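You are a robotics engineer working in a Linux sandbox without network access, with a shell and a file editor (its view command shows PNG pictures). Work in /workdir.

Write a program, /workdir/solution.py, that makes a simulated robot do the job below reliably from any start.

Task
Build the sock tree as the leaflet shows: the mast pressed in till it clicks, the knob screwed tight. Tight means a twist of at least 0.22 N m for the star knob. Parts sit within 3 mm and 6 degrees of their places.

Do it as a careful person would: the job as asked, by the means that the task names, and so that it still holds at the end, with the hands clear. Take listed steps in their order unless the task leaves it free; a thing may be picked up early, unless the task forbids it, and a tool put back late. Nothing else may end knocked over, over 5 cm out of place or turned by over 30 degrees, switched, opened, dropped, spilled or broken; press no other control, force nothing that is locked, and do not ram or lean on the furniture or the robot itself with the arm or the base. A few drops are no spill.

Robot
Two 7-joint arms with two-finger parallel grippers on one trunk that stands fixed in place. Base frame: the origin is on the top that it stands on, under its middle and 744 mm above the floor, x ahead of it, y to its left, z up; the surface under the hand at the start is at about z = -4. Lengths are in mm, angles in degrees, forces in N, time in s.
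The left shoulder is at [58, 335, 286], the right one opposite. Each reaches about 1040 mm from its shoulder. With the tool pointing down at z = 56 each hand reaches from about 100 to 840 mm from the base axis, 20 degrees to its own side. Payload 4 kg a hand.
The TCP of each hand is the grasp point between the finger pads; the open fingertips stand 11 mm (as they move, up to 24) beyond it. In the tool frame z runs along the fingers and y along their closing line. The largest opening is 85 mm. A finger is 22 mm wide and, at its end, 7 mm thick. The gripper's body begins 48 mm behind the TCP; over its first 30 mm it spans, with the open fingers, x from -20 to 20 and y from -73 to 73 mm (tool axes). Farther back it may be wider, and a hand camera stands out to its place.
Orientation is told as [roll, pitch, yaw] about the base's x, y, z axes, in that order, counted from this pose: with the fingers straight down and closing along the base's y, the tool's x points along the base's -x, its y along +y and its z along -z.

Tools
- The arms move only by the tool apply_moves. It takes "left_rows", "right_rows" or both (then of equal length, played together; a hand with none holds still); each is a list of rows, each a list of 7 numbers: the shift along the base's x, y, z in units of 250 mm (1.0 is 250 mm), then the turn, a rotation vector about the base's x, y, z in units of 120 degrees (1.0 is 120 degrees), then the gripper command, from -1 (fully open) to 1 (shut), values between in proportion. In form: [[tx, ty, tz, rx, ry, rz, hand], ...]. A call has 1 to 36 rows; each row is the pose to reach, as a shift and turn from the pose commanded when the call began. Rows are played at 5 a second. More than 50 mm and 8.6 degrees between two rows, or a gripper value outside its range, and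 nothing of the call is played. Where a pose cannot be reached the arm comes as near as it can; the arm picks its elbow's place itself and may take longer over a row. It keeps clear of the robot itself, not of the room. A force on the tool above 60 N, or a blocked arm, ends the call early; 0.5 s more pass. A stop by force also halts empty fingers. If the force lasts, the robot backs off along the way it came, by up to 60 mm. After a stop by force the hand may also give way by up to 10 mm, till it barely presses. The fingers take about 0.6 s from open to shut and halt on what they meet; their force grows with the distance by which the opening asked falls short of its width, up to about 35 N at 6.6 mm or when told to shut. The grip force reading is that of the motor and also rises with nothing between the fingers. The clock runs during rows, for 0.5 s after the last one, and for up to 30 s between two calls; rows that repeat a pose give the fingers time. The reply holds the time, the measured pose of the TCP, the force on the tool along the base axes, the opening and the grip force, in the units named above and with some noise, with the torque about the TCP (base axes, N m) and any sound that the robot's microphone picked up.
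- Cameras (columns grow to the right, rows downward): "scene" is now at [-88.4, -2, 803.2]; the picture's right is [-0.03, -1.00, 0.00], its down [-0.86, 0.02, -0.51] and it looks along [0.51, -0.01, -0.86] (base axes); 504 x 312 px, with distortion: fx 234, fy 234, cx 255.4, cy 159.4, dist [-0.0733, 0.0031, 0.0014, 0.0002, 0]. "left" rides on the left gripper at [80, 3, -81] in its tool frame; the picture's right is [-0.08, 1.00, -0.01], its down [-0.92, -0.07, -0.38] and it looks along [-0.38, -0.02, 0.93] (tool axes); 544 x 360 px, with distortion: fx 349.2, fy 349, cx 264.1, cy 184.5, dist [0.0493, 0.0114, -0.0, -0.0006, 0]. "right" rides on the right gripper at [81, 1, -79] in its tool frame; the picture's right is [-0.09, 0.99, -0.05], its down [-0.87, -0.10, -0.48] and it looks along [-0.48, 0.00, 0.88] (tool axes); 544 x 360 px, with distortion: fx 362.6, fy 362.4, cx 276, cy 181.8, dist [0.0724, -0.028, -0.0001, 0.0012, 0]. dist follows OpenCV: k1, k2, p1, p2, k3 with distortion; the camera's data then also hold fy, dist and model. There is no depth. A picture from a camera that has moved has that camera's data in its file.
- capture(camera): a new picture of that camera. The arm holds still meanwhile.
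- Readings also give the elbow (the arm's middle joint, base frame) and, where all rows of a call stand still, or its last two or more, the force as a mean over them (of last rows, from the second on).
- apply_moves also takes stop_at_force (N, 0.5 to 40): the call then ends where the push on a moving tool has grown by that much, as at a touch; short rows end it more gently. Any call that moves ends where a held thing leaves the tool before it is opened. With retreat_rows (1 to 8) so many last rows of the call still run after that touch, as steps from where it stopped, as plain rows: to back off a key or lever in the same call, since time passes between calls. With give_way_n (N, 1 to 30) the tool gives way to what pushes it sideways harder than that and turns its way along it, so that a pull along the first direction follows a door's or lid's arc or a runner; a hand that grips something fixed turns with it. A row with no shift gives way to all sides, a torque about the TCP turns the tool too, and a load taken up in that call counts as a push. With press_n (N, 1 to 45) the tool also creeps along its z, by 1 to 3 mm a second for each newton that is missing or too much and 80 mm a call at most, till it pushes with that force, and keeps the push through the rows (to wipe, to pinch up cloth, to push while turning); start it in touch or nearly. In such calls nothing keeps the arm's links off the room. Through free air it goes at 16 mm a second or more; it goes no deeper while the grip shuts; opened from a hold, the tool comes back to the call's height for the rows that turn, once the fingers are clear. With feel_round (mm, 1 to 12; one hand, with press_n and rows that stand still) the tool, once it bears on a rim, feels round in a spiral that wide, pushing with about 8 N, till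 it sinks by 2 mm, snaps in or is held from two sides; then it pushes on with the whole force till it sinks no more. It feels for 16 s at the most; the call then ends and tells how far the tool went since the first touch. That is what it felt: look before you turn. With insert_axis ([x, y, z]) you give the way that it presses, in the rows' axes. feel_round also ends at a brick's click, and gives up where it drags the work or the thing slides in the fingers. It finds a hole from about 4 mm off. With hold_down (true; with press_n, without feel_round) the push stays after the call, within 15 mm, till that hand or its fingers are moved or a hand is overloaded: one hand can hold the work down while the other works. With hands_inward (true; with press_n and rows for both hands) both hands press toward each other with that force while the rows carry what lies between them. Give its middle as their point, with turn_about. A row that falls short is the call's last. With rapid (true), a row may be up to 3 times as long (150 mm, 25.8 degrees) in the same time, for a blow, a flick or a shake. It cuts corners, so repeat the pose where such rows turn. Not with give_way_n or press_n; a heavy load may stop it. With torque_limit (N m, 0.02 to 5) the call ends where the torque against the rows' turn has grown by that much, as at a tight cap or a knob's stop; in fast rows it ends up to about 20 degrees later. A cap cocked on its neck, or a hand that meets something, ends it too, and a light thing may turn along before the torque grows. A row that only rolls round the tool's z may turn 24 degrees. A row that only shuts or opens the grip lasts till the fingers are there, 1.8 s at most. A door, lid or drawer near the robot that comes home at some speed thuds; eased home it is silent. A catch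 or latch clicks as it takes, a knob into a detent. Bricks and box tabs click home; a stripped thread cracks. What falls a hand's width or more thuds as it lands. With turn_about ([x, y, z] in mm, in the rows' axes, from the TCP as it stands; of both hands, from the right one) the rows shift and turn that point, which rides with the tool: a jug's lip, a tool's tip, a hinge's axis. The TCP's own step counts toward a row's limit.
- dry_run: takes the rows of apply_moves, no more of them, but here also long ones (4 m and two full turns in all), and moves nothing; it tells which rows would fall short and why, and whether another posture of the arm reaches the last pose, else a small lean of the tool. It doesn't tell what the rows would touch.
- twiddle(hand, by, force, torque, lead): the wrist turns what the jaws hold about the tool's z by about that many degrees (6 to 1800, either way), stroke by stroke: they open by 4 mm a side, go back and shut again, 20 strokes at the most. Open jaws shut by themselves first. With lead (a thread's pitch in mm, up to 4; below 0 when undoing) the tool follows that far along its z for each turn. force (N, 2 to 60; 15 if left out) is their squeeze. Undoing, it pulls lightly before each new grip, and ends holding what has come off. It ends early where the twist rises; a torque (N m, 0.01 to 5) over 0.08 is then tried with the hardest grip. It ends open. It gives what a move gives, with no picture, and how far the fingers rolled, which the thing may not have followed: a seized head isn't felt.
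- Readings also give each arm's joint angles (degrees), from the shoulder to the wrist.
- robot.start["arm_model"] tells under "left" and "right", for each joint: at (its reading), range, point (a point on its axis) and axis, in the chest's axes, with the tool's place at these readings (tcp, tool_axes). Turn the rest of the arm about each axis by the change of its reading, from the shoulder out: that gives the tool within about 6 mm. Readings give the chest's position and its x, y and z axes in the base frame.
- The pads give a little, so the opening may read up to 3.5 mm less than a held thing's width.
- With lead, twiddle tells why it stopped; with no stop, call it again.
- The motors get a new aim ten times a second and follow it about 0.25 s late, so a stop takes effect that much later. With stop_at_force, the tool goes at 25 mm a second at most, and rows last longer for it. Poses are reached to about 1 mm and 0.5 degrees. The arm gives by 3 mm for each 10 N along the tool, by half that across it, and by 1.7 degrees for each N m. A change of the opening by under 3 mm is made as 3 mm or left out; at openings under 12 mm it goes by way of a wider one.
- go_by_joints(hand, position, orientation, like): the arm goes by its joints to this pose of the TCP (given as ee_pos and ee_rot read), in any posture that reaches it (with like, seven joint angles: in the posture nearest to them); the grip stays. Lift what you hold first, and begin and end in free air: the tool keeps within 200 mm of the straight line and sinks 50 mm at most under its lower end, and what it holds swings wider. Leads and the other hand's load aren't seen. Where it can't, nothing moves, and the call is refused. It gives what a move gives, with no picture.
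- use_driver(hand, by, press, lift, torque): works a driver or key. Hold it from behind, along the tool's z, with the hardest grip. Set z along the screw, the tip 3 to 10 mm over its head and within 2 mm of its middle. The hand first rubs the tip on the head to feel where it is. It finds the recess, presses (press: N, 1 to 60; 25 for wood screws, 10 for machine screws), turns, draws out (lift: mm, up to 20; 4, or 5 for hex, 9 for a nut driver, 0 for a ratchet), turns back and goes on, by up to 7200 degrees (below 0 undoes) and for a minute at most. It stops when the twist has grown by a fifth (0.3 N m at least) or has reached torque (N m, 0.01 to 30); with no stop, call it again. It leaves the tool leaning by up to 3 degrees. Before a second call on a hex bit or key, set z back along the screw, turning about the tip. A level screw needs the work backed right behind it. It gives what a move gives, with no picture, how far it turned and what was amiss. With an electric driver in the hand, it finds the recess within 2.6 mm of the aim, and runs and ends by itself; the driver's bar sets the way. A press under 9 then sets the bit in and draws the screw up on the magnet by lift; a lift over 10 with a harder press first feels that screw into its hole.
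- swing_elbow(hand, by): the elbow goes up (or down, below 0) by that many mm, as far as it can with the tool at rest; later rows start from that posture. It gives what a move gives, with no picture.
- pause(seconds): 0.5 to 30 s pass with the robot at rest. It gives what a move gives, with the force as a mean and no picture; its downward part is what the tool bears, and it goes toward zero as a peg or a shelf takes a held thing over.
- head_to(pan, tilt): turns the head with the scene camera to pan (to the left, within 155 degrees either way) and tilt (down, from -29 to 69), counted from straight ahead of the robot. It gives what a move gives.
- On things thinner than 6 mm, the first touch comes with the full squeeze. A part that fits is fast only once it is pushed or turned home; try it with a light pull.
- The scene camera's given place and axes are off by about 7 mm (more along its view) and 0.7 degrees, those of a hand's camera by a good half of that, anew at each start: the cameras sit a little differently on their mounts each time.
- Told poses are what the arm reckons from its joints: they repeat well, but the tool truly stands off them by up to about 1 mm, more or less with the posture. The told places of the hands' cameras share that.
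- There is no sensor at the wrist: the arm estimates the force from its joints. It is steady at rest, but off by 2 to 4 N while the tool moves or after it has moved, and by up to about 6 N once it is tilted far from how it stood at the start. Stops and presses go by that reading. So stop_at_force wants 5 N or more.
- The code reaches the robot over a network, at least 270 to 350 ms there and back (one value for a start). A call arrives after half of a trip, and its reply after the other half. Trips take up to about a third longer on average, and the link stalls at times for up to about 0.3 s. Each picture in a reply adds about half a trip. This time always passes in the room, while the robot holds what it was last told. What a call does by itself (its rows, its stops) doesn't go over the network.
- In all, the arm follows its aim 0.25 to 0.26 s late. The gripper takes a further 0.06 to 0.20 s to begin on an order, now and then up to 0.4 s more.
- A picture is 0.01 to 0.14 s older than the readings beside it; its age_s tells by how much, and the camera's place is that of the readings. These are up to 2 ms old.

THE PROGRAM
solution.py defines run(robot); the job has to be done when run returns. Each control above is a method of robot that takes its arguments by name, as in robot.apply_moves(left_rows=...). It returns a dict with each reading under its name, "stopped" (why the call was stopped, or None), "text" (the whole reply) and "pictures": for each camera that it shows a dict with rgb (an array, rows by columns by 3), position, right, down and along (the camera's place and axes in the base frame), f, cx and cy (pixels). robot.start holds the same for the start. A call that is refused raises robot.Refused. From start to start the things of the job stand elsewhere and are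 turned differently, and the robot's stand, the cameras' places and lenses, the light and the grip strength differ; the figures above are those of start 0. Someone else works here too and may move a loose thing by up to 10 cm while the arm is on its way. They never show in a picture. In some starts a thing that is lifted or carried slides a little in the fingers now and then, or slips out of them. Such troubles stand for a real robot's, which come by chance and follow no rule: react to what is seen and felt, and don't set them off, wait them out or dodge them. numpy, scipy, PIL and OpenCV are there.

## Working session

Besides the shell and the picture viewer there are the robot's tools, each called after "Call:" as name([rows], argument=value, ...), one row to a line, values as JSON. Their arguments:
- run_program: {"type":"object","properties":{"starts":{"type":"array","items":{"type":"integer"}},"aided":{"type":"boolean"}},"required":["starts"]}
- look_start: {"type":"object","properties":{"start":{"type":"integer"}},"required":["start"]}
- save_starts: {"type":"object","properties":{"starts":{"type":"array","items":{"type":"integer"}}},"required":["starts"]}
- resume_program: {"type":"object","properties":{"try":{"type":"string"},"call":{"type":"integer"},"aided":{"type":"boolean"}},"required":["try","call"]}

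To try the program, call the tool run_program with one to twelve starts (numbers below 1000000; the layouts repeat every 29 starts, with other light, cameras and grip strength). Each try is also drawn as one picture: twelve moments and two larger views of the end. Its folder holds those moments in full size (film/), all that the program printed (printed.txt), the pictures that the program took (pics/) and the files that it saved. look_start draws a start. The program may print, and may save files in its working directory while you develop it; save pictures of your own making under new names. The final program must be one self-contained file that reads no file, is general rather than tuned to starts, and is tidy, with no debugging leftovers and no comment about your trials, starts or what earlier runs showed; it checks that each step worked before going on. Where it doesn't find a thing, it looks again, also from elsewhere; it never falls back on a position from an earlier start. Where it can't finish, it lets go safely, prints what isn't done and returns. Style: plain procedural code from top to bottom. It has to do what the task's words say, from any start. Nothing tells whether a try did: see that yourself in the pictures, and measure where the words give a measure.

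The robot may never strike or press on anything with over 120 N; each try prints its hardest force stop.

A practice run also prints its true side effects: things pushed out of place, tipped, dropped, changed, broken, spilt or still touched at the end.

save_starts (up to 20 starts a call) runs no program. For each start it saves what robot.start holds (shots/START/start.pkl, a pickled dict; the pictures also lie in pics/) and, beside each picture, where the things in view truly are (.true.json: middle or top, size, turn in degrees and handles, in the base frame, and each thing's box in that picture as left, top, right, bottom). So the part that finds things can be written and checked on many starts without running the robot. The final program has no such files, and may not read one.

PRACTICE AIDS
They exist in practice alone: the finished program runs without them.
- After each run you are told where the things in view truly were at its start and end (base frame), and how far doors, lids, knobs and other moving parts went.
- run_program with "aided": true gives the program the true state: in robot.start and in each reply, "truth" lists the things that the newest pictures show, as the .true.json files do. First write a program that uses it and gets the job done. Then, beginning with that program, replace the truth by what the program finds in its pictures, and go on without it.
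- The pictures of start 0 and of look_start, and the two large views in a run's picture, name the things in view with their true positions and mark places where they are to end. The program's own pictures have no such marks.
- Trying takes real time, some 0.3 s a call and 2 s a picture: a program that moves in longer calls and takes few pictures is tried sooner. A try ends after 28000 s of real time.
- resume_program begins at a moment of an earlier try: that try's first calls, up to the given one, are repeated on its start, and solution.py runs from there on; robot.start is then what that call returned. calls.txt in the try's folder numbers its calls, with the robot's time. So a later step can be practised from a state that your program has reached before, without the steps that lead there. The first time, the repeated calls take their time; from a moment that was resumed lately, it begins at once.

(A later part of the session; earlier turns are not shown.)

```bash
cd /workdir && wc -l src/*.py && cat build.py && cat src/a_base.py src/b_shapes.py
```

```text
  133 src/a_base.py
  102 src/b_shapes.py
  241 src/c_see.py
  304 src/d_move.py
  227 src/e_find.py
  163 src/f_look.py
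  353 src/g_hand.py
  283 src/h_build.py
 1806 total
#!/usr/bin/env python3
"""build.py [final] [exp=file] [resume=runs/xxx/state_N.pkl]"""
import sys,glob,zlib,base64
a=dict(x.split('=') if '=' in x else (x,1) for x in sys.argv[1:])
s=''.join(open(f).read() for f in sorted(glob.glob('/workdir/src/*.py'))).rstrip()+'\n'
if 'final' not in a:
    r=base64.b64encode(zlib.compress(open(a['resume'],'rb').read())).decode() if 'resume' in a else ''
    s+=f'\n_RESUME={r!r}\n'+open('/workdir/dev_tail.py').read()
    if 'exp' in a: s+=open(a['exp']).read()
compile(s,'solution.py','exec'); open('/workdir/solution.py','w').write(s); print(len(s.splitlines()),'lines')
"""Builds the sock tree: mast into the foot, then hub, four drying arms, clamp disc and star knob.

Lengths are in mm and angles in degrees. A pose is a 4 x 4 matrix. A box is a 4 x 4 matrix too:
its columns are its three half edges and its middle.
"""
import functools
import itertools

import cv2
import numpy as np
from scipy.spatial.transform import Rotation

HANDS = ("left", "right")
OTHER = {"left": "right", "right": "left"}
SIDE = {"left": 1, "right": -1}
X, Y, Z = np.eye(3)
DOWN = np.diag([-1.0, 1.0, -1.0, 1.0])      # the tool with its fingers straight down
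WIDE = 85.0                                 # the largest opening

RIG = {}        # the robot, its arm model and its newest readings
LENS = {}       # hand: its camera's data
TOLD = {}       # hand: the pose of its camera in the tool frame, as the robot tells it
MOUNT = {}      # hand: that pose as measured
JAWS = {}       # hand: the opening last asked for
TRAIL = {}      # hand: the stations of its last way through free air
HELD = {}       # hand: the name of the part that it holds, its width and its seat (its pose in the tool frame)
SITE = {}       # the kit's scale, the height of board and table, and what stands fixed
PLACE = {}      # part: its pose as last seen
BUILT = []      # the parts that are in the tree
HEARD = []      # the sounds that the microphone has picked up


class Trouble(Exception):
    """A step did not work."""


def need(condition, complaint):
    if not condition:
        raise Trouble(complaint)


# ---------------------------------------------------------------- geometry

def norm(v):
    return np.linalg.norm(v, axis=-1)


def unit(v):
    v = np.asarray(v, float)
    return v / np.maximum(norm(v), 1e-9)[..., None]


def dot(a, b):
    return (a * b).sum(-1)


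def across(v, axis):
    """What is left of v without its part along a unit axis."""
    return v - dot(v, axis)[..., None] * axis


def angle(a, b):
    return np.degrees(np.arccos(np.clip(dot(unit(a), unit(b)), -1, 1)))


def heading(degrees):
    return np.array([np.cos(np.radians(degrees)), np.sin(np.radians(degrees)), 0.0])


def pose(at=(0, 0, 0), turn=(0, 0, 0)):
    """A pose from a place and a rotation vector."""
    result = np.eye(4)
    result[:3, :3] = cv2.Rodrigues(np.radians(np.asarray(turn, float)))[0]
    result[:3, 3] = at
    return result


def frame(at, z, x):
    """A pose with the given z axis and an x axis as near to the given one as can be."""
    result = pose(at)
    z = unit(z)
    x = unit(across(np.asarray(x, float), z))
    result[:3, :3] = np.array([x, np.cross(z, x), z]).T
    return result


def inv(a):
    return np.linalg.inv(a)


def shifted(a, by):
    return pose(by) @ a


def carry(a, points):
    return np.asarray(points, float) @ a[:3, :3].T + a[:3, 3]


def turn_between(a, b):
    """The rotation vector, in the base's axes, that takes pose a to pose b."""
    return Rotation.from_matrix(b[:3, :3] @ a[:3, :3].T).as_rotvec(degrees=True)


def box(x, y, z):
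    """The box that spans these three ranges."""
    ranges = np.array([x, y, z], float)
    result = np.diag([*np.abs(ranges[:, 1] - ranges[:, 0]) / 2, 1])
    result[:3, 3] = ranges.mean(1)
    return result


def beam(a, b, half_x, half_y, x=X):
    """The box round the line from a to b."""
    along = np.subtract(b, a)
    return frame(a, along, x) @ box((-half_x, half_x), (-half_y, half_y), (0, norm(along)))


def gaps(movers, others, most=40.0):
    """For each set of boxes in movers, its least distance from the other boxes (below 0: overlap)."""
    a = movers.reshape(-1, 4, 4)
    spread_a, spread_b = np.abs(a[:, :3, :3]).sum(2), np.abs(others[:, :3, :3]).sum(2)
    apart = np.abs(a[:, None, :3, 3] - others[None, :, :3, 3]) - spread_a[:, None] - spread_b[None]
    i, j = np.nonzero(apart.max(2) < most)
    halves = np.concatenate([a[i, :3, :3], others[j, :3, :3]], 2)
    faces = unit(halves.transpose(0, 2, 1))
    skew = np.cross(faces[:, :3, None], faces[:, None, 3:]).reshape(-1, 9, 3)
    axes = np.concatenate([faces, unit(skew + 1e-7)], 1)
    between = np.abs(dot(axes, (a[i, :3, 3] - others[j, :3, 3])[:, None]))
    result = np.full(len(a), most)
    np.minimum.at(result, i, (between - np.abs(axes @ halves).sum(2)).max(1))
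    return result.reshape(movers.shape[:-2]).min(-1)


# ---------------------------------------------------------------- the kit's shapes, at scale 1

def ring(radius, count=24, x=0.0):
    turns = np.arange(count) * 2 * np.pi / count
    return np.array([x + radius * np.cos(turns), radius * np.sin(turns)]).T


def oblong(half_x, half_y, x=0.0, y=0.0, cut=0.0):
    corners = []
    for a, b in ((1, 1), (-1, 1), (-1, -1), (1, -1)):
        pair = [(a * half_x, b * (half_y - cut)), (a * (half_x - cut), b * half_y)][::a * b]
        corners += pair if cut else pair[:1]
    return np.array(corners) + (x, y)


def square(half, **more):
    return oblong(half, half, **more)


SOCKET_TOP, SHOULDER, STUD_TIP = 44.8, 168.1, 229.6     # heights on the foot and along the mast
HUB_HIGH, HOLE_OUT = 24.0, 18.9                         # the hub, and its outer holes from its middle
BAR_HIGH, LEG_LONG, PEGS = 11.6, 19.7, (79.9, 126.8)    # a drying arm; x runs from its leg along its bar
DISC_HIGH, KNOB_HIGH = 17.9, 21.7
BOARD_THICK = 8.8

# Each thing is a set of upright prisms: colour, outline, lower and upper end.
# A hole is drawn where it opens, at the second height.
KIT = {
    "foot": [("white", ring(74.4, 72), 0, 11), ("white", square(17.6, cut=2), 14, SOCKET_TOP),
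             ("hole", square(10.3), 14, SOCKET_TOP)],
    "mast": [("wood", square(9.9), 0, SHOULDER), ("wood", square(5.95), SHOULDER, 191.3),
             ("steel", ring(3.75, 12), 191.3, STUD_TIP)],
    "hub": [("teal", square(28.75, cut=2.7), 0, HUB_HIGH), ("hole", square(6.35), 0, HUB_HIGH),
            *[("hole", square(5.3, x=x, y=y), 0, HUB_HIGH) for x, y in ring(HOLE_OUT, 4)]],
    "arm": [("wood", oblong(70.45, 5.8, x=64), 0, BAR_HIGH), ("wood", square(4.87), -LEG_LONG, 0),
            *[("teal", ring(2.8, 10, x), BAR_HIGH, 24.1) for x in PEGS]],
    "disc": [("white", ring(26.4, 48), 0, 6.5), ("white", ring(11.5), 6.5, DISC_HIGH),
             ("hole", ring(4.5, 16), 0, DISC_HIGH), ("hole", ring(4.5, 16), DISC_HIGH, 0)],
    "knob": [("red", ring(15.55 + 1.2 * np.cos(np.arange(36) * np.pi / 3), 36), 6, 19.9), ("red", ring(8.8, 16), 0, 6),
             ("hole", ring(11.2), 0, 20.5), ("hole", ring(4, 16), 6, 0)],
    "board": [("white", oblong(355, 153), -BOARD_THICK, 0),
              *[("wood", oblong(80, 4.5, x=240, y=y), 0, 21) for y in (-37, 37)],
              *[("wood", oblong(22, 4, x=-165, y=y), 0, 8) for y in (-37, 80)]],
    "leaflet": [("white", oblong(210, 148.5, y=148.5), -1, 0)],
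}
ARMS = ("arm 1", "arm 2", "arm 3", "arm 4")
SHAPES = {}


def kind(name):
    return name.split()[0]


def make_shape(pieces, scale, spacing):
    """Boxes, bounding planes and points along the edges of a thing made of upright prisms."""
    boxes, solids, edges = [], [], []
    for number, (colour, outline, low, high) in enumerate(pieces):
        low, high = low * scale, high * scale
        corners = np.c_[outline * scale, np.zeros(len(outline))]
        following = np.roll(corners, -1, 0)
        walls = unit(np.cross(following - corners, Z))
        lines = []
        for a, b, wall, before in zip(corners, following, walls, np.roll(walls, 1, 0)):
            if colour == "hole":
                face = Z if high > low else -Z
                lines.append((a + high * Z, b + high * Z, face, -face, -wall))
            else:
                lines += [(a + high * Z, b + high * Z, wall, Z, wall + Z),
                          (a + low * Z, b + low * Z, wall, -Z, wall - Z),
                          (a + low * Z, a + high * Z, wall, before, wall + before)]
        for a, b, face, other_face, outward in lines:
            count = max(1, int(norm(b - a) / spacing + 0.4))
            edges += [(a + (b - a) * (k + 0.5) / count, unit(b - a), face, other_face, outward, number, colour)
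                      for k in range(count)]
        if colour != "hole":
            solids.append(np.vstack([np.c_[walls, -dot(walls, corners)], [0, 0, 1, -high], [0, 0, -1, low]]))
            bounds = box(*np.array([corners.min(0), corners.max(0)]).T[:2], (low, high))
            if len(corners) > 20:
                boxes += [pose(turn=Z * turn) @ bounds @ np.diag([1, 0.27, 1, 1]) for turn in range(0, 180, 30)]
            else:
                boxes.append(bounds)
    names = ("points", "tangents", "faces", "other faces", "outward", "piece", "colour")
    return dict(zip(names, map(np.array, zip(*edges))), boxes=np.array(boxes), solids=solids)


def shape(name):
    key = kind(name), SITE["scale"]
    if key not in SHAPES:
        scale, spacing = (1.0, 8.0) if name in ("board", "leaflet") else (SITE["scale"], 3.0)
        SHAPES[key] = make_shape(KIT[kind(name)], scale, spacing)
    return SHAPES[key]


def middle(name):
    points = shape(name)["points"]
    return (points.min(0) + points.max(0)) / 2


def centre(name, at):
    return carry(at, middle(name))
```

```bash
cd /workdir && cat src/h_build.py
```

```text
# ---------------------------------------------------------------- building the tree

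SOCKET_FLOOR = 15.5
PITCH, SNUG, TIGHT = 1.25, 0.1, 0.3     # the knob's thread, and its twist in N m
GOES_ON = {"mast": ["foot"], "hub": ["mast"], "arm": ["hub"], "disc": ["mast", "hub"], "knob": ["mast", "hub", "disc"]}


def seats(name):
    """The poses that a part may take in the tree, and how far above them it begins to go on."""
    scale, sort = SITE["scale"], kind(name)
    clamp = SHOULDER + HUB_HIGH + BAR_HIGH
    spot, step, entry = {
        "mast": (Z * SOCKET_FLOOR, 90, SOCKET_TOP - SOCKET_FLOOR),
        "hub": (Z * SHOULDER, 90, STUD_TIP - SHOULDER),
        "arm": (X * HOLE_OUT + Z * HUB_HIGH, 90, LEG_LONG),
        "disc": (Z * clamp, 30, STUD_TIP - clamp),
        "knob": (Z * (clamp + DISC_HIGH), 30, STUD_TIP - clamp - DISC_HIGH)}[sort]
    poses = [PLACE[GOES_ON[sort][0]] @ pose(turn=Z * yaw) @ pose(spot * scale) for yaw in range(0, 360, step)]
    taken = [PLACE[other] for other in BUILT if kind(other) == sort and other != name]
    return [at for at in poses if all(norm(at[:3, 3] - other[:3, 3]) > 10 for other in taken)], entry * scale


def solids_of(name, at):
    return [planes @ inv(at) for planes in shape(name)["solids"]]


def tree_shape(names, near):
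    """The edges of these parts of the tree round a spot, as one shape in the base frame."""
    pieces = []
    for number, name in enumerate(names):
        form, at = shape(name), PLACE[name]
        piece = {key: form[key] @ at[:3, :3].T for key in ("tangents", "faces", "other faces", "outward")}
        piece.update(points=carry(at, form["points"]), piece=form["piece"] + 10 * number, colour=form["colour"])
        pieces.append({key: values[norm(piece["points"] - near) < 90] for key, values in piece.items()})
    whole = {key: np.concatenate([piece[key] for piece in pieces]) for key in pieces[0]}
    return dict(whole, solids=[planes for name in BUILT for planes in solids_of(name, PLACE[name])])


def see_tree(names, near, views, spread=(3, 3, 0.3, 0.01, 0.01, 1)):
    """Brings the tree's place in line with views of these parts of it, and gives the fit's support."""
    change, score = fit(tree_shape(names, near), pose(), views, (14, 10, 6, 4, 2, 2), spread, pivot=pose(near))
    if score > 0.25:
        PLACE.update({name: change @ PLACE[name] for name in BUILT})
    return score


def steadied(view, names, near):
    """The view of the hand that looks on, shifted till it shows the tree where the working hand has found it."""
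    pivot = frame(near, near - view["eye"][:3, 3], view["eye"][:3, 0])
    change, score = fit(tree_shape(names, near), pose(), [behind_load(view)], (8, 6, 4, 2, 2), (2, 2, 0.1, 0.01, 0.01, 0.01), pivot)
    return dict(view, eye=inv(change) @ view["eye"]) if score > 0.25 else view


def behind_load(view):
    """The view, with what the hands hold counted among what hides things from it."""
    for hand, hold in HELD.items():
        tool = view["tool"] if view["camera"] == hand else tool_pose(hand)
        view = blocked(view, tool @ hold["seat"] @ shape(hold["name"])["boxes"])
    return view


def lookouts(hand, over, points):
    """Poses near the one over the tree, those first from which the loaded hand sees the most of these points."""
    rated = []
    for side, pitch in itertools.product(range(0, 360, 45), (0, 12, 24)):
        tool = shifted(over, 12 * Z + 45 * heading(side)) @ pose(turn=Y * pitch)
        rated.append((strain(hand, tool) + pitch / 50 - 3 * in_sight(behind_load(view_from(hand, tool)), points).mean() + 3, tool))
    return [tool for _, tool in cheapest(rated)]


def bring_over(hand):
    """Carries the part over one of its places in the tree. Gives that place's number and a picture taken on the way."""
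    hold = HELD[hand]
    name, (targets, _) = hold["name"], seats(hold["name"])
    costs = setting_costs(hand, name, hold)
    costs += [norm(turn_between(tool_pose(hand) @ hold["seat"], target)) / 400 for target in targets]
    top = max(carry(PLACE[part], shape(part)["points"])[:, 2].max() for part in BUILT)
    park(OTHER[hand])
    for k in np.argsort(costs)[:np.sum(costs < 100)]:
        over = shifted(targets[k] @ inv(hold["seat"]), Z * (top + 16 - carry(targets[k], shape(name)["points"])[:, 2].min()))
        points = tree_shape(GOES_ON[kind(name)], targets[k][:3, 3])["points"]
        points = points[np.argsort(norm(points - targets[k][:3, 3]))[:300:3]]
        for tool in lookouts(hand, over, points)[:3]:
            arrived = travel(hand, tool, over)
            check_hold(hand)
            if arrived:
                view = snap(hand)
                slide(hand, over, 15)
                return k, view
    raise Trouble(f"the {kind(name)} cannot be brought over the tree")


def look_on(hand, target):
    """Brings the other hand's camera to where it sees, from the side, the held part and its place in the tree."""
    hold, tool = HELD[hand], tool_pose(hand)
    points = shape(hold["name"])["points"]
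    points = points[np.argsort(norm(points))[:180:6]]
    points = np.concatenate([carry(at, points) for at in (target, shifted(target, 25 * Z), tool @ hold["seat"])])
    sights = [unit(heading(side) * slope - Z) for slope in (1.2, 1.7, 2.5) for side in range(0, 360, 15)]
    sights = [sight for sight in sights if angle(sight, target[:3, 3] - (tool @ MOUNT[hand])[:3, 3]) > 35]
    if JAWS[OTHER[hand]] < WIDE:
        set_jaws(OTHER[hand], WIDE)
    for distance, sideways in ((220, 0.6), (220, 0.3), (300, 0.3), (260, 0)):
        if look([OTHER[hand]], points, distance, [sight for sight in sights if abs(sight @ tool[:3, 1]) >= sideways]):
            return True
    return False


def see_both(hand, near, earlier):
    """Finds the tree and the held part anew, in new pictures by both hands."""
    check_hold(hand)
    sort = kind(HELD[hand]["name"])
    own, side = snap(hand), snap(OTHER[hand])
    if earlier:
        need(see_tree(GOES_ON[sort], near, [behind_load(view) for view in (*earlier, own)]) > 0.25, "the tree is not in its place")
    views = [blocked(view, tree_boxes()) for view in (own, steadied(side, GOES_ON[sort], near))]
    need(see_held(hand, views) > 0.25, f"the {sort} cannot be made out in the fingers")


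def lower(hand, home, short):
    """Lowers the part till it is within so much of home, feeling round for the hole where it sticks."""
    for _ in range(3):
        slide(hand, shifted(tool_pose(hand), Z * (home[2, 3] - 2 - tool_pose(hand)[2, 3])), 1.5, stop_at_force=6)
        check_hold(hand)
        if tool_pose(hand)[2, 3] - home[2, 3] < short:
            return
        play(hand, [row(hand)] * 2, press_n=9, feel_round=3, insert_axis=[0, 0, -1])


def astray(name, at, target):
    """How far a part is from a pose, in mm, and how far it leans, in degrees."""
    return norm(at[:3, 3] - target[:3, 3]), angle(at[:3, 2], target[:3, 2])


def insert(hand):
    """Sets the held part into the tree and checks that it is in. The hand keeps hold of it. Gives its pose when home."""
    hold = HELD[hand]
    name, sort = hold["name"], kind(hold["name"])
    k, lookout = bring_over(hand)
    over, (targets, entry) = tool_pose(hand), seats(name)
    near, short = targets[k][:3, 3] + entry / 2 * Z, {"mast": 5, "knob": entry + 1.5}.get(sort, 3)
    need(look_on(hand, targets[k]), f"the other hand cannot see the {sort}")
    try:
        for height in (entry + 7, entry + 3):
            see_both(hand, near, [lookout])
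            target = seats(name)[0][k]
            home = target @ inv(hold["seat"])
            drive(hand, line(tool_pose(hand), shifted(home, Z * max(tool_pose(hand)[2, 3] - home[2, 3], height)), 5))
            slide(hand, shifted(home, height * Z), 5, stop_at_force=7)
        lower(hand, home, short)
        see_both(hand, near, [])
        off, lean = astray(name, tool_pose(hand) @ hold["seat"], target)
        need(off < short + 0.5 and lean < 6, f"the {sort} did not go in")
    except Trouble:
        slide(hand, shifted(tool_pose(hand), Z * (over[2, 3] - tool_pose(hand)[2, 3])), 4)
        raise
    return target


def check_built(name, target, hand):
    """Makes sure that a part has stayed in its place after the fingers have left it."""
    side = steadied(snap(OTHER[hand]), GOES_ON[kind(name)], target[:3, 3])
    views = [blocked(view, tree_boxes()) for view in (snap(hand), side)]
    at, score = fit(shape(name), target, views, (12, 8, 5, 3, 2), (1, 1, 1, 2, 2, 2), pivot=target)
    off, lean = astray(name, at, target)
    need(score > 0.2 and off < 5 and lean < 8, f"the {kind(name)} did not stay in its place")
    PLACE[name] = at if kind(name) == "arm" else target
    BUILT.append(name)


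def reach_over(spot, opening):
    """Brings an open hand straight over a spot on the tree's axis and finds the tree from there.

    Gives that hand and its pose at the spot.
    """
    tools = [spot @ pose(turn=Z * yaw) @ DOWN for yaw in range(0, 360, 90)]
    for _, hand, tool in cheapest((strain(hand, way_in(shifted(tool, 25 * Z))).max() + norm(tool[:3, 3] - shoulder(hand)) / 1000, hand, tool)
                                  for hand in HANDS for tool in tools):
        park(OTHER[hand])
        set_jaws(hand, opening)
        if travel(hand, shifted(tool, 80 * Z), tool):
            before, upright = PLACE["mast"], [name for name in BUILT if name in ("mast", "hub", "disc")]
            need(see_tree(upright, spot[:3, 3] - 30 * Z, [snap(hand)], (3, 3, 0.05, 0.01, 0.01, 0.5)) > 0.25, "the tree is not in its place")
            return hand, PLACE["mast"] @ inv(before) @ tool
    raise Trouble("no hand gets over the tree")


def clicked():
    return any("snap" in sound or "click" in sound for sound in HEARD)


def press_mast():
    """Presses on the mast's shoulder, a fingertip on either side of the tenon, till it clicks."""
    hand, tool = reach_over(PLACE["mast"] @ pose(Z * (SHOULDER * SITE["scale"] + fingertip(12) + 3)), 34)
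    slide(hand, tool, 5, stop_at_force=9)
    set_jaws(hand, 0)
    for force in (25, 35, 45, 45) if abs(opening_of(hand) - 11.9 * SITE["scale"]) < 3 else ():
        play(hand, [row(hand)] * 12, press_n=force)
        if clicked():
            break
    slide(hand, shifted(tool_pose(hand), 2 * Z))
    set_jaws(hand, 34)
    back_off(hand, 80)
    need(clicked(), "the mast has not clicked in")


def start_thread(hand):
    """Turns the knob about its own axis under a light push, as far as the wrist goes, so that its thread catches."""
    tool = tool_pose(hand)
    axis = (tool @ HELD[hand]["seat"])[:3, 3]
    turns = [-8 * Z * k for k in range(1, 37)]
    while len(turns) > 1 and not follow(hand, [pose(axis, turn) @ shifted(tool, -axis) for turn in turns], joints_of(hand)):
        turns = turns[:-3] or turns[:1]
    play(hand, [row(hand, turn=turn) for turn in turns], press_n=5, torque_limit=TIGHT, turn_about=(axis - tool[:3, 3]).tolist())
    check_hold(hand)


def twist(hand, by, torque):
    """Turns the knob on, stroke by stroke; tells whether the twist rose to this torque."""
    return "torque" in str(call("twiddle", hand=hand, by=by, lead=PITCH, torque=torque)["stopped"])


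def screw_knob():
    """Runs the knob down the stud and tightens it."""
    spot = pose(Z * (4 * SITE["scale"] + fingertip(33.5)))
    hand, tool = reach_over(PLACE["knob"] @ spot, 55)
    slide(hand, tool, 5, stop_at_force=9)
    try:
        need(any(twist(hand, 1080, SNUG) for _ in range(3)), "the knob does not come tight")
        need(twist(hand, 50, TIGHT), "the knob does not come tight")
    finally:
        PLACE["knob"] = shifted(PLACE["knob"], Z * (tool_pose(hand)[2, 3] - tool[2, 3]))
        set_jaws(hand, 55)
        back_off(hand, 80)


def build(sort):
    """Adds one part of this kind to the tree."""
    hand = fetch(sort)
    name = HELD[hand]["name"]
    target = insert(hand)
    if sort == "knob":
        start_thread(hand)
        target = shifted(target, Z * ((tool_pose(hand) @ HELD[hand]["seat"])[2, 3] - target[2, 3]))
    let_go(hand)
    check_built(name, target, hand)


def persist(step, *arguments):
    """Does a step, and does it over where it goes wrong."""
    for left in reversed(range(6)):
        try:
            return step(*arguments)
        except Trouble as trouble:
            need(left, str(trouble))
            print(f"Trying again: {trouble}.")


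def wake(robot):
    RIG.update(robot.start, robot=robot)
    SITE.update(gain={}, scale=1.0, level=3.0, fixed={}, screens=np.zeros((0, 4, 4)))
    for hand in HANDS:
        LENS[hand], JAWS[hand] = robot.start["pictures"][hand], WIDE
        eye = frame(*(LENS[hand][key] for key in ("position", "along", "right")))
        TOLD[hand] = MOUNT[hand] = inv(tool_pose(hand)) @ eye


def run(robot):
    wake(robot)
    try:
        survey()
        for sort in map(kind, PARTS[len(BUILT) - 1:]):
            persist(build, sort)
            if sort == "mast":
                persist(press_mast)
        screw_knob()
        print("The sock tree is built.")
    except Trouble as trouble:
        print(f"Not done: {trouble}.")
    for hand in HANDS:
        park(hand)
```

```bash
cd /workdir && cat src/g_hand.py
```

```text
# ---------------------------------------------------------------- gripping

# Where a part can be held: the spot between the pads, the closing lines, the width there, how far
# the fingertips may go past the spot, and how awkward it is to fit the part from that hold.
UNFIT = 100.0
HOLDS = {
    "mast": [(Z * z, ring(1, 4), 19.8, (12, 7), cost) for z, cost in ((68, 0), (85, 0.3), (110, 0.8), (20, UNFIT), (150, UNFIT))],
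    "hub": [(Z * 15, ring(1, 4), 57.5, (9, 5), 0)],
    "arm": [*((X * x + Z * 5.8, [Y, -Y], 11.6, (12, 8, 4), cost) for x, cost in ((24, 0), (42, 1.5), (62, 4), (103, UNFIT))),
            *((X * x + Z * 5.8, [Z, -Z], 11.6, (8, 4, 2), UNFIT) for x in (19, 33, 47, 61, 97, 103.4, 110)),
            (Z * -13.5, [X, -X], 9.7, (6, 3), UNFIT), (X * 103.4 + Z * 25, [X, -X], 52.5, (3,), UNFIT)],
    "disc": [(Z * 13, ring(1, 12), 23.0, (5, 2), 0), (Z * 3.5, ring(1, 12), 52.8, (2,), 3)],
    "knob": [(Z * 13, ring(1, 12), 33.5, (9, 5), 0)],
}
GRIPS = {}


def fitting_cost(sort, closing, lean):
    """How awkward it is to fit a part with the tool leaning so far about this closing line."""
    if sort == "arm":
        return UNFIT if closing[2] or abs(lean) > 20 else float(closing[1] < 0)
    return 0 if {"mast": 25 < lean < 65, "hub": abs(lean) < 35, "disc": abs(lean) < 35, "knob": lean == 0}[sort] else UNFIT


def grips(name):
    """All grips on a part, each with the part's seat in the tool frame."""
    sort, scale = kind(name), SITE["scale"]
    if sort not in GRIPS:
        GRIPS[sort] = []
        for spot, closings, width, depths, cost in HOLDS[sort]:
            for closing, lean, depth in itertools.product(closings, range(-180, 180, 15), depths):
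                closing = np.r_[closing, 0][:3]
                way = carry(pose(turn=-lean * closing), Y if closing[2] else -Z)
                tool = frame(spot * scale - way * (fingertip(width * scale) - depth * scale), way, np.cross(closing, way))
                if sort in ("mast", "arm") and abs(way[2 if sort == "mast" else 0]) > 0.75:
                    continue
                if gaps((tool @ hand_boxes(width * scale + 8))[None], shape(name)["boxes"])[0] > 0.8:
                    GRIPS[sort].append(dict(seat=inv(tool), width=width * scale, spot=spot * scale,
                                            cost=3 / depth + 4 * (sort == "arm" and closing[0] != 0),
                                            fitting=cost + fitting_cost(sort, closing, lean)))
    return GRIPS[sort]


def roominess(tools, load, others):
    """A cost for each tool pose: 0 with room all round, 100 where the load would touch something."""
    gap = gaps(tools[:, None] @ load, others, 10.0)
    return np.clip(1 - gap / 6, 0, 1) + 100.0 * (gap < 1)


def way_in(tools):
    """For a tool pose, or for each of several, the poses on the straight way into it."""
    return tools[..., None, :, :] @ np.array([pose(-Z * back) for back in (0, 15, 30, 55)])


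def pick_options(name):
    """The ways to take a loose part where it lies: (cost, hand, grip, opening, the tool's pose).

    The pads may come a little askew to the part's faces; they turn it square as they shut.
    """
    options, room = [], room_boxes([name])
    for grip, askew in itertools.product(grips(name), (0, 7, -7, 14, -14)):
        spot = pose(carry(grip["seat"], grip["spot"]))
        tools = way_in(PLACE[name] @ inv(grip["seat"]) @ spot @ pose(turn=X * askew) @ inv(spot))
        lean = angle(tools[0, :3, 2], -Z)
        if lean > 63 or roominess(tools[:1], hand_boxes(grip["width"]), room)[0] >= 100:
            continue
        tight, opening = min((roominess(tools, hand_boxes(grip["width"] + spare), room).max() + cost, grip["width"] + spare)
                             for spare, cost in ((22, 0), (14, 0.3), (8, 0.8)))
        cost = grip["cost"] + abs(askew) / 6 + tight + (lean / 45) ** 2
        options += [(cost + strain(hand, tools).max(), hand, grip, opening, tools[0]) for hand in HANDS]
    return cheapest(options)


def cheapest(options):
    """The options that can be done, the best first."""
    return sorted((option for option in options if option[0] < 100), key=lambda option: option[0])


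def setting_costs(hand, name, grip):
    """For each of a part's places in the tree, how awkward it is to set it there from this grip and let go.

    The knob wants the wrist wound back, and a drying arm had better not reach out over others that are still to come.
    """
    if grip["fitting"] >= UNFIT:
        return np.array([UNFIT])
    targets, entry = seats(name)
    tools = np.array(targets) @ inv(grip["seat"])
    above = pose(Z * (entry + 30)) @ tools
    costs = np.maximum(strain(hand, tools), strain(hand, above)) + (angle(tools[:, :3, 2], -Z) / 45) ** 2
    if name == "knob":
        costs += angle(tools[:, :3, 0], np.cross(Z, tools[:, :3, 3] - shoulder(hand))) / 60
    for other in loose("arm") if kind(name) == "arm" else ():
        if other != name and other in PLACE:
            costs += [3 * np.clip(1 - norm((centre(other, PLACE[other]) - carry(at, 110 * X))[:2]) / 220, 0, 1) for at in targets]
    return costs + grip["fitting"] + roominess(tools, hand_boxes(min(grip["width"] + 12, WIDE)), room_boxes([name]))


def locate(name):
    """Gets a loose part's pose from two close pictures, and looks for it where it is gone."""
    sort, spot = kind(name), None
    for _ in range(5):
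        if name not in PLACE:
            search(sort, spot)
        need(name in PLACE, f"the {sort} is not to be found")
        before, spot = PLACE[name], centre(name, PLACE[name])
        length = {"mast": before[:3, 2], "arm": before[:3, 0]}.get(sort)
        views = look_twice(HANDS, carry(before, shape(name)["points"][::15]), 265 if sort == "mast" else 215, length)
        update_places(sort, views)
        if name in PLACE and PLACE[name] is not before and len(showing(name, PLACE[name], views, 0.75)) == 2:
            return
        if name in PLACE and PLACE[name] is before:
            del PLACE[name]
    raise Trouble(f"the {sort} cannot be made out well")


def unmoved(name, view):
    """Whether a picture from just over a part shows it where it is thought to be."""
    at, score = fit(shape(name), PLACE[name], [view], (6, 4, 2), (0.5, 0.5, 0.1, 0.1, 0.1, 0.5))
    return score > 0.3 and norm(centre(name, at) - centre(name, PLACE[name])) < 3


def check_hold(hand):
    """Makes sure that the hand still has its part; one that is gone is forgotten."""
    name = HELD[hand]["name"]
    if opening_of(hand) < HELD[hand]["width"] / 3:
        SITE["lost at"] = centre(name, tool_pose(hand) @ HELD.pop(hand)["seat"])
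        PLACE.pop(name, None)
        raise Trouble(f"the {kind(name)} slipped out")


def back_off(hand, by=55):
    slide(hand, tool_pose(hand) @ pose(-Z * by), 12)


def let_go(hand):
    """Opens the fingers a little and draws them back. The part is taken to stay where it is."""
    hold = HELD.pop(hand)
    PLACE[hold["name"]] = tool_pose(hand) @ hold["seat"]
    set_jaws(hand, hold["width"] + 12)
    back_off(hand)


def grasp(hand, name, grip, tool):
    """Goes in from just behind a grip and shuts the fingers; tells whether they hold the part."""
    opening = JAWS[hand]
    if slide(hand, tool, 5, stop_at_force=9) or norm(tool_pose(hand)[:3, 3] - tool[:3, 3]) < 2:
        set_jaws(hand, 0)
        if abs(opening_of(hand) - grip["width"]) < 5:
            HELD[hand] = dict(grip, name=name)
            return True
        set_jaws(hand, opening)
    back_off(hand)
    return False


def pick(name, options):
    """Takes a loose part by the first of these options that an arm can get to; tells whether one could."""
    for _, hand, grip, opening, tool in options[:8] + options[8:60:5]:
        park(OTHER[hand])
        if abs(JAWS[hand] - opening) > 1:
            set_jaws(hand, opening)
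        if travel(hand, tool @ pose(-55 * Z), tool):
            need(unmoved(name, snap(hand)), f"the {kind(name)} has been moved")
            need(grasp(hand, name, grip, tool), f"the {kind(name)} did not come between the fingers")
            ends = np.array([shifted(tool, 45 * Z), tool @ pose(-55 * Z)])
            slide(hand, ends[gaps(ends[:, None] @ load_boxes(hand), room_boxes(), 8.0).argmax()], 9)
            check_hold(hand)
            return True
    return False


def see_held(hand, views):
    """Finds how the part sits in the fingers now, and gives the fit's support."""
    hold, here = HELD[hand], tool_pose(hand)
    form, pivot = shape(hold["name"]), here @ pose(carry(hold["seat"], hold["spot"]))

    def tried(slip):
        at, score = fit(form, pivot @ slip @ inv(pivot) @ here @ hold["seat"], views, (10, 6, 4, 3, 2), (2, 0.5, 2, 0.15, 2, 0.3), pivot)
        return score, inv(here) @ at

    firm = tried(pose())
    slid = best_of(tried(pose((x, 0, z), Y * turn)) for x in (-8, 0, 8) for z in (-5, 0, 6) for turn in (-22, -10, 0, 10, 22))
    score, hold["seat"] = slid if slid[0] > firm[0] + 0.05 else firm
    return score


# ---------------------------------------------------------------- changing the grip

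# The axes that point up when a part rests on the board, and how far each rest is from the one to fit it from.
RESTS = {"mast": [(up, 0) for up in (X, -X, Y, -Y)], "hub": [(Z, 0), *((up, 6) for up in (X, -X, Y, -Y))],
         "arm": [(Y, 0), (-Y, 0)], "disc": [(Z, 0), (-Z, 12)],
         "knob": [(Z, 0), (-Z, 12), *((heading(side), 6) for side in range(30, 360, 60))]}


def takeovers(grip, wanted):
    """Those of the wanted grips (cost, grip) that leave room for a hand that has this grip."""
    if not wanted:
        return []
    giver = np.concatenate([tool @ hand_boxes(grip["width"] + 12) for tool in way_in(inv(grip["seat"]))[::3]])
    takers = np.array([np.concatenate([tool @ hand_boxes(other["width"] + 16) for tool in way_in(inv(other["seat"]))[::3]])
                       for _, other in wanted])
    return cheapest((cost + (30 - gap) / 8 + 100 * (gap < 6), other) for (cost, other), gap in zip(wanted, gaps(takers, giver, 30.0)))


def wanted_grips(hand, name):
    """The grips (cost, grip) from which this hand can set the part into the tree."""
    return cheapest((grip["cost"] + setting_costs(hand, name, grip).min(), grip) for grip in grips(name))


def meetings(hand, grip):
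    """Poses of the held part at which the other hand can take it by this grip, the best first."""
    hold, other = HELD[hand], OTHER[hand]
    giver, taker = inv(hold["seat"]), inv(grip["seat"])
    between = inv(frame(grip["spot"], giver[:3, 2] - taker[:3, 2] + Z / 99, taker[:3, 0] + taker[:3, 1] / 9))
    turns = np.array([pose(turn=Z * yaw) @ pose(turn=Y * pitch) @ pose(turn=Z * roll) @ between
                      for yaw in range(0, 360, 20) for pitch in (70, 90, 110) for roll in range(0, 360, 20)])
    spots = np.array([pose(spot) for spot in itertools.product((330, 430, 530, 630), range(-300, 301, 100), (150, 240, 330))])
    poses = (spots[:, None] @ turns).reshape(-1, 4, 4)
    costs = norm(poses[:, :3, 3] - tool_pose(hand)[:3, 3]) / 1000
    for who, tool in ((hand, giver), (other, taker)):
        costs += np.maximum(strain(who, poses @ tool), strain(who, poses @ tool @ pose(-55 * Z)))
        costs += (angle((poses @ tool)[:, :3, 2], -Z) / 70) ** 2
    costs += angle(poses[:, :3, :3] @ (giver[:3, 2] - taker[:3, 2]), -Y * SIDE[hand]) ** 2 / 50 ** 2
    both = np.concatenate([giver @ load_boxes(hand), *(tool @ pose(-55 * Z) @ hand_boxes(WIDE) for tool in (giver, taker))])
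    poses = poses[np.argsort(costs)[:min(600, np.sum(costs < 100))]]
    return poses[gaps(poses[:, None] @ both, room_boxes()) > 30] if len(poses) else poses


def hand_over(hand, choice):
    """Passes the part to the other hand, which takes it by one of these grips; tells whether it did."""
    hold, other = HELD[hand], OTHER[hand]
    name = hold["name"]
    for _, grip in choice[:4]:
        for at in meetings(hand, grip)[:40:8]:
            park(other)
            arrived = travel(hand, at @ inv(hold["seat"]), at @ inv(hold["seat"]) @ pose(-55 * Z))
            check_hold(hand)
            if arrived and abs(JAWS[other] - grip["width"] - 16) > 1:
                set_jaws(other, grip["width"] + 16)
            if arrived and travel(other, at @ inv(grip["seat"]) @ pose(-55 * Z), at @ inv(grip["seat"])):
                check_hold(hand)
                need(see_held(hand, [snap(hand), snap(other)]) > 0.25, f"the {kind(name)} cannot be made out in the fingers")
                need(takeovers(hold, [(0, grip)]), f"the {kind(name)} has slid in the fingers")
                tool = tool_pose(hand) @ hold["seat"] @ inv(grip["seat"])
                slide(other, tool @ pose(-40 * Z), 10)
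                need(grasp(other, name, grip, tool), f"the {kind(name)} did not come between the fingers")
                let_go(hand)
                check_hold(other)
                return True
    return False


def resting_options(hand):
    """Free places on the board where the hand can lay its part down: (cost, the part's pose)."""
    hold = HELD[hand]
    name, form = hold["name"], shape(hold["name"])
    room = room_boxes()
    standing = room[room[:, 2, 3] > SITE["level"]]
    spots = carry(SITE["board"], list(itertools.product(range(-320, 321, 40), range(-110, 111, 44), [0])))
    options = []
    for up, cost in RESTS[kind(name)]:
        rest = inv(frame(middle(name), up, np.roll(up, 1) + 0.1))
        rest = shifted(rest, Z * (1.5 - carry(rest, form["points"])[:, 2].min()))
        lean = angle((rest @ inv(hold["seat"]))[:3, 2], -Z)
        if lean < 63:
            poses = np.array([pose(spot, Z * yaw) @ rest for spot in spots for yaw in range(0, 360, 30)])
            tools = poses @ inv(hold["seat"])
            on_board = np.array([(np.abs(carry(inv(SITE["board"]) @ at, form["points"][::9])[:, :2]) < (335, 135)).all() for at in poses])
            free = gaps(poses[:, None] @ form["boxes"], standing, 90.0)
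            costs = cost + lean / 45 + strain(hand, tools) + (90 - free) / 30 + 100 * (free < 15) + 100 * ~on_board
            costs += np.abs(norm(poses[:, :2, 3] - shoulder(hand)[:2]) - 450) / 150
            options += zip(costs + roominess(tools, hand_boxes(hold["width"] + 12), room), poses)
    return cheapest(options)


def put_down(hand):
    """Lays the part on a free place of the board; tells whether it did."""
    park(OTHER[hand])
    for _, at in resting_options(hand)[:40:4]:
        tool = at @ inv(HELD[hand]["seat"])
        arrived = travel(hand, shifted(tool, 35 * Z), tool)
        check_hold(hand)
        if arrived:
            slide(hand, shifted(tool, -2 * Z), 3, stop_at_force=6)
            let_go(hand)
            return True
    return False


def regrip_cost(hand, name, grip, wanted):
    """How much it takes to get from this grip to setting the part into the tree."""
    direct = setting_costs(hand, name, grip).min()
    passed = min((cost for cost, _ in takeovers(grip, wanted[OTHER[hand]][:24])), default=20)
    if kind(name) in ("mast", "arm"):
        return min(direct, 3 + passed)
    lean = angle(grip["seat"][2, :3], -Z)
    laid = 5 if lean < 50 and gaps((inv(grip["seat"]) @ hand_boxes(grip["width"] + 12))[None], box((-500, 500), (-500, 500), (-50, -1.5))[None]) > 1 else 12 + lean / 30
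    return min(direct, laid, 10 + passed)


def urgency(name):
    """Parts on top of others go first, then those near the tree, which will spread over them. Lower is sooner."""
    if name not in PLACE:
        return 100
    others = np.concatenate([PLACE[other] @ shape(other)["boxes"] for other in PLACE if other != name])
    rising = np.array([shifted(PLACE[name], Z * by) @ shape(name)["boxes"] for by in range(8, 50, 8)])
    return np.clip(-gaps(rising, others).min(), 0, 10) + norm(centre(name, PLACE[name]) - PLACE["foot"][:3, 3]) / 100


def take(sort):
    """Picks up a loose part of this kind, in the grip that leads to the tree most easily."""
    tried = []
    while len(tried) < len(loose(sort)):
        name = min((name for name in loose(sort) if name not in tried), key=urgency)
        locate(name)
        tried.append(name)
        if urgency(name) < min((urgency(other) for other in loose(sort) if other not in tried), default=100) + 1.5:
            wanted = {hand: wanted_grips(hand, name) for hand in HANDS}
            options, onward = pick_options(name), {}
            for _, hand, grip, *_ in options:
                if (hand, id(grip)) not in onward:
                    onward[hand, id(grip)] = regrip_cost(hand, name, grip, wanted)
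            if pick(name, cheapest((cost + onward[hand, id(grip)], hand, grip, *more) for cost, hand, grip, *more in options)):
                return
    raise Trouble(f"no hand gets at the {sort}")


def change_grip(hand):
    """Passes a long part to the other hand, and lays a small one down to take it anew, or else the other way round."""
    hold, other = HELD[hand], OTHER[hand]
    name = hold["name"]
    wanted = {who: wanted_grips(who, name) for who in HANDS}
    if kind(name) not in ("mast", "arm") and angle(hold["seat"][2, :3], -Z) < 110 and put_down(hand):
        return
    if hand_over(hand, takeovers(hold, wanted[other])) or put_down(hand):
        return
    passing = takeovers(hold, [(grip["cost"], grip) for grip in grips(name)])
    need(hand_over(hand, cheapest((cost + regrip_cost(other, name, grip, wanted), grip) for cost, grip in passing)),
         f"the grip on the {kind(name)} cannot be changed")


def fetch(sort):
    """Gets a part of this kind into a hand, in a grip from which it can be set into the tree. Gives that hand."""
    for _ in range(6):
        if not HELD:
            take(sort)
        (hand, hold), = HELD.items()
        if setting_costs(hand, hold["name"], hold).min() < 100:
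            return hand
        change_grip(hand)
    raise Trouble(f"no grip on the {sort} serves to fit it")
```

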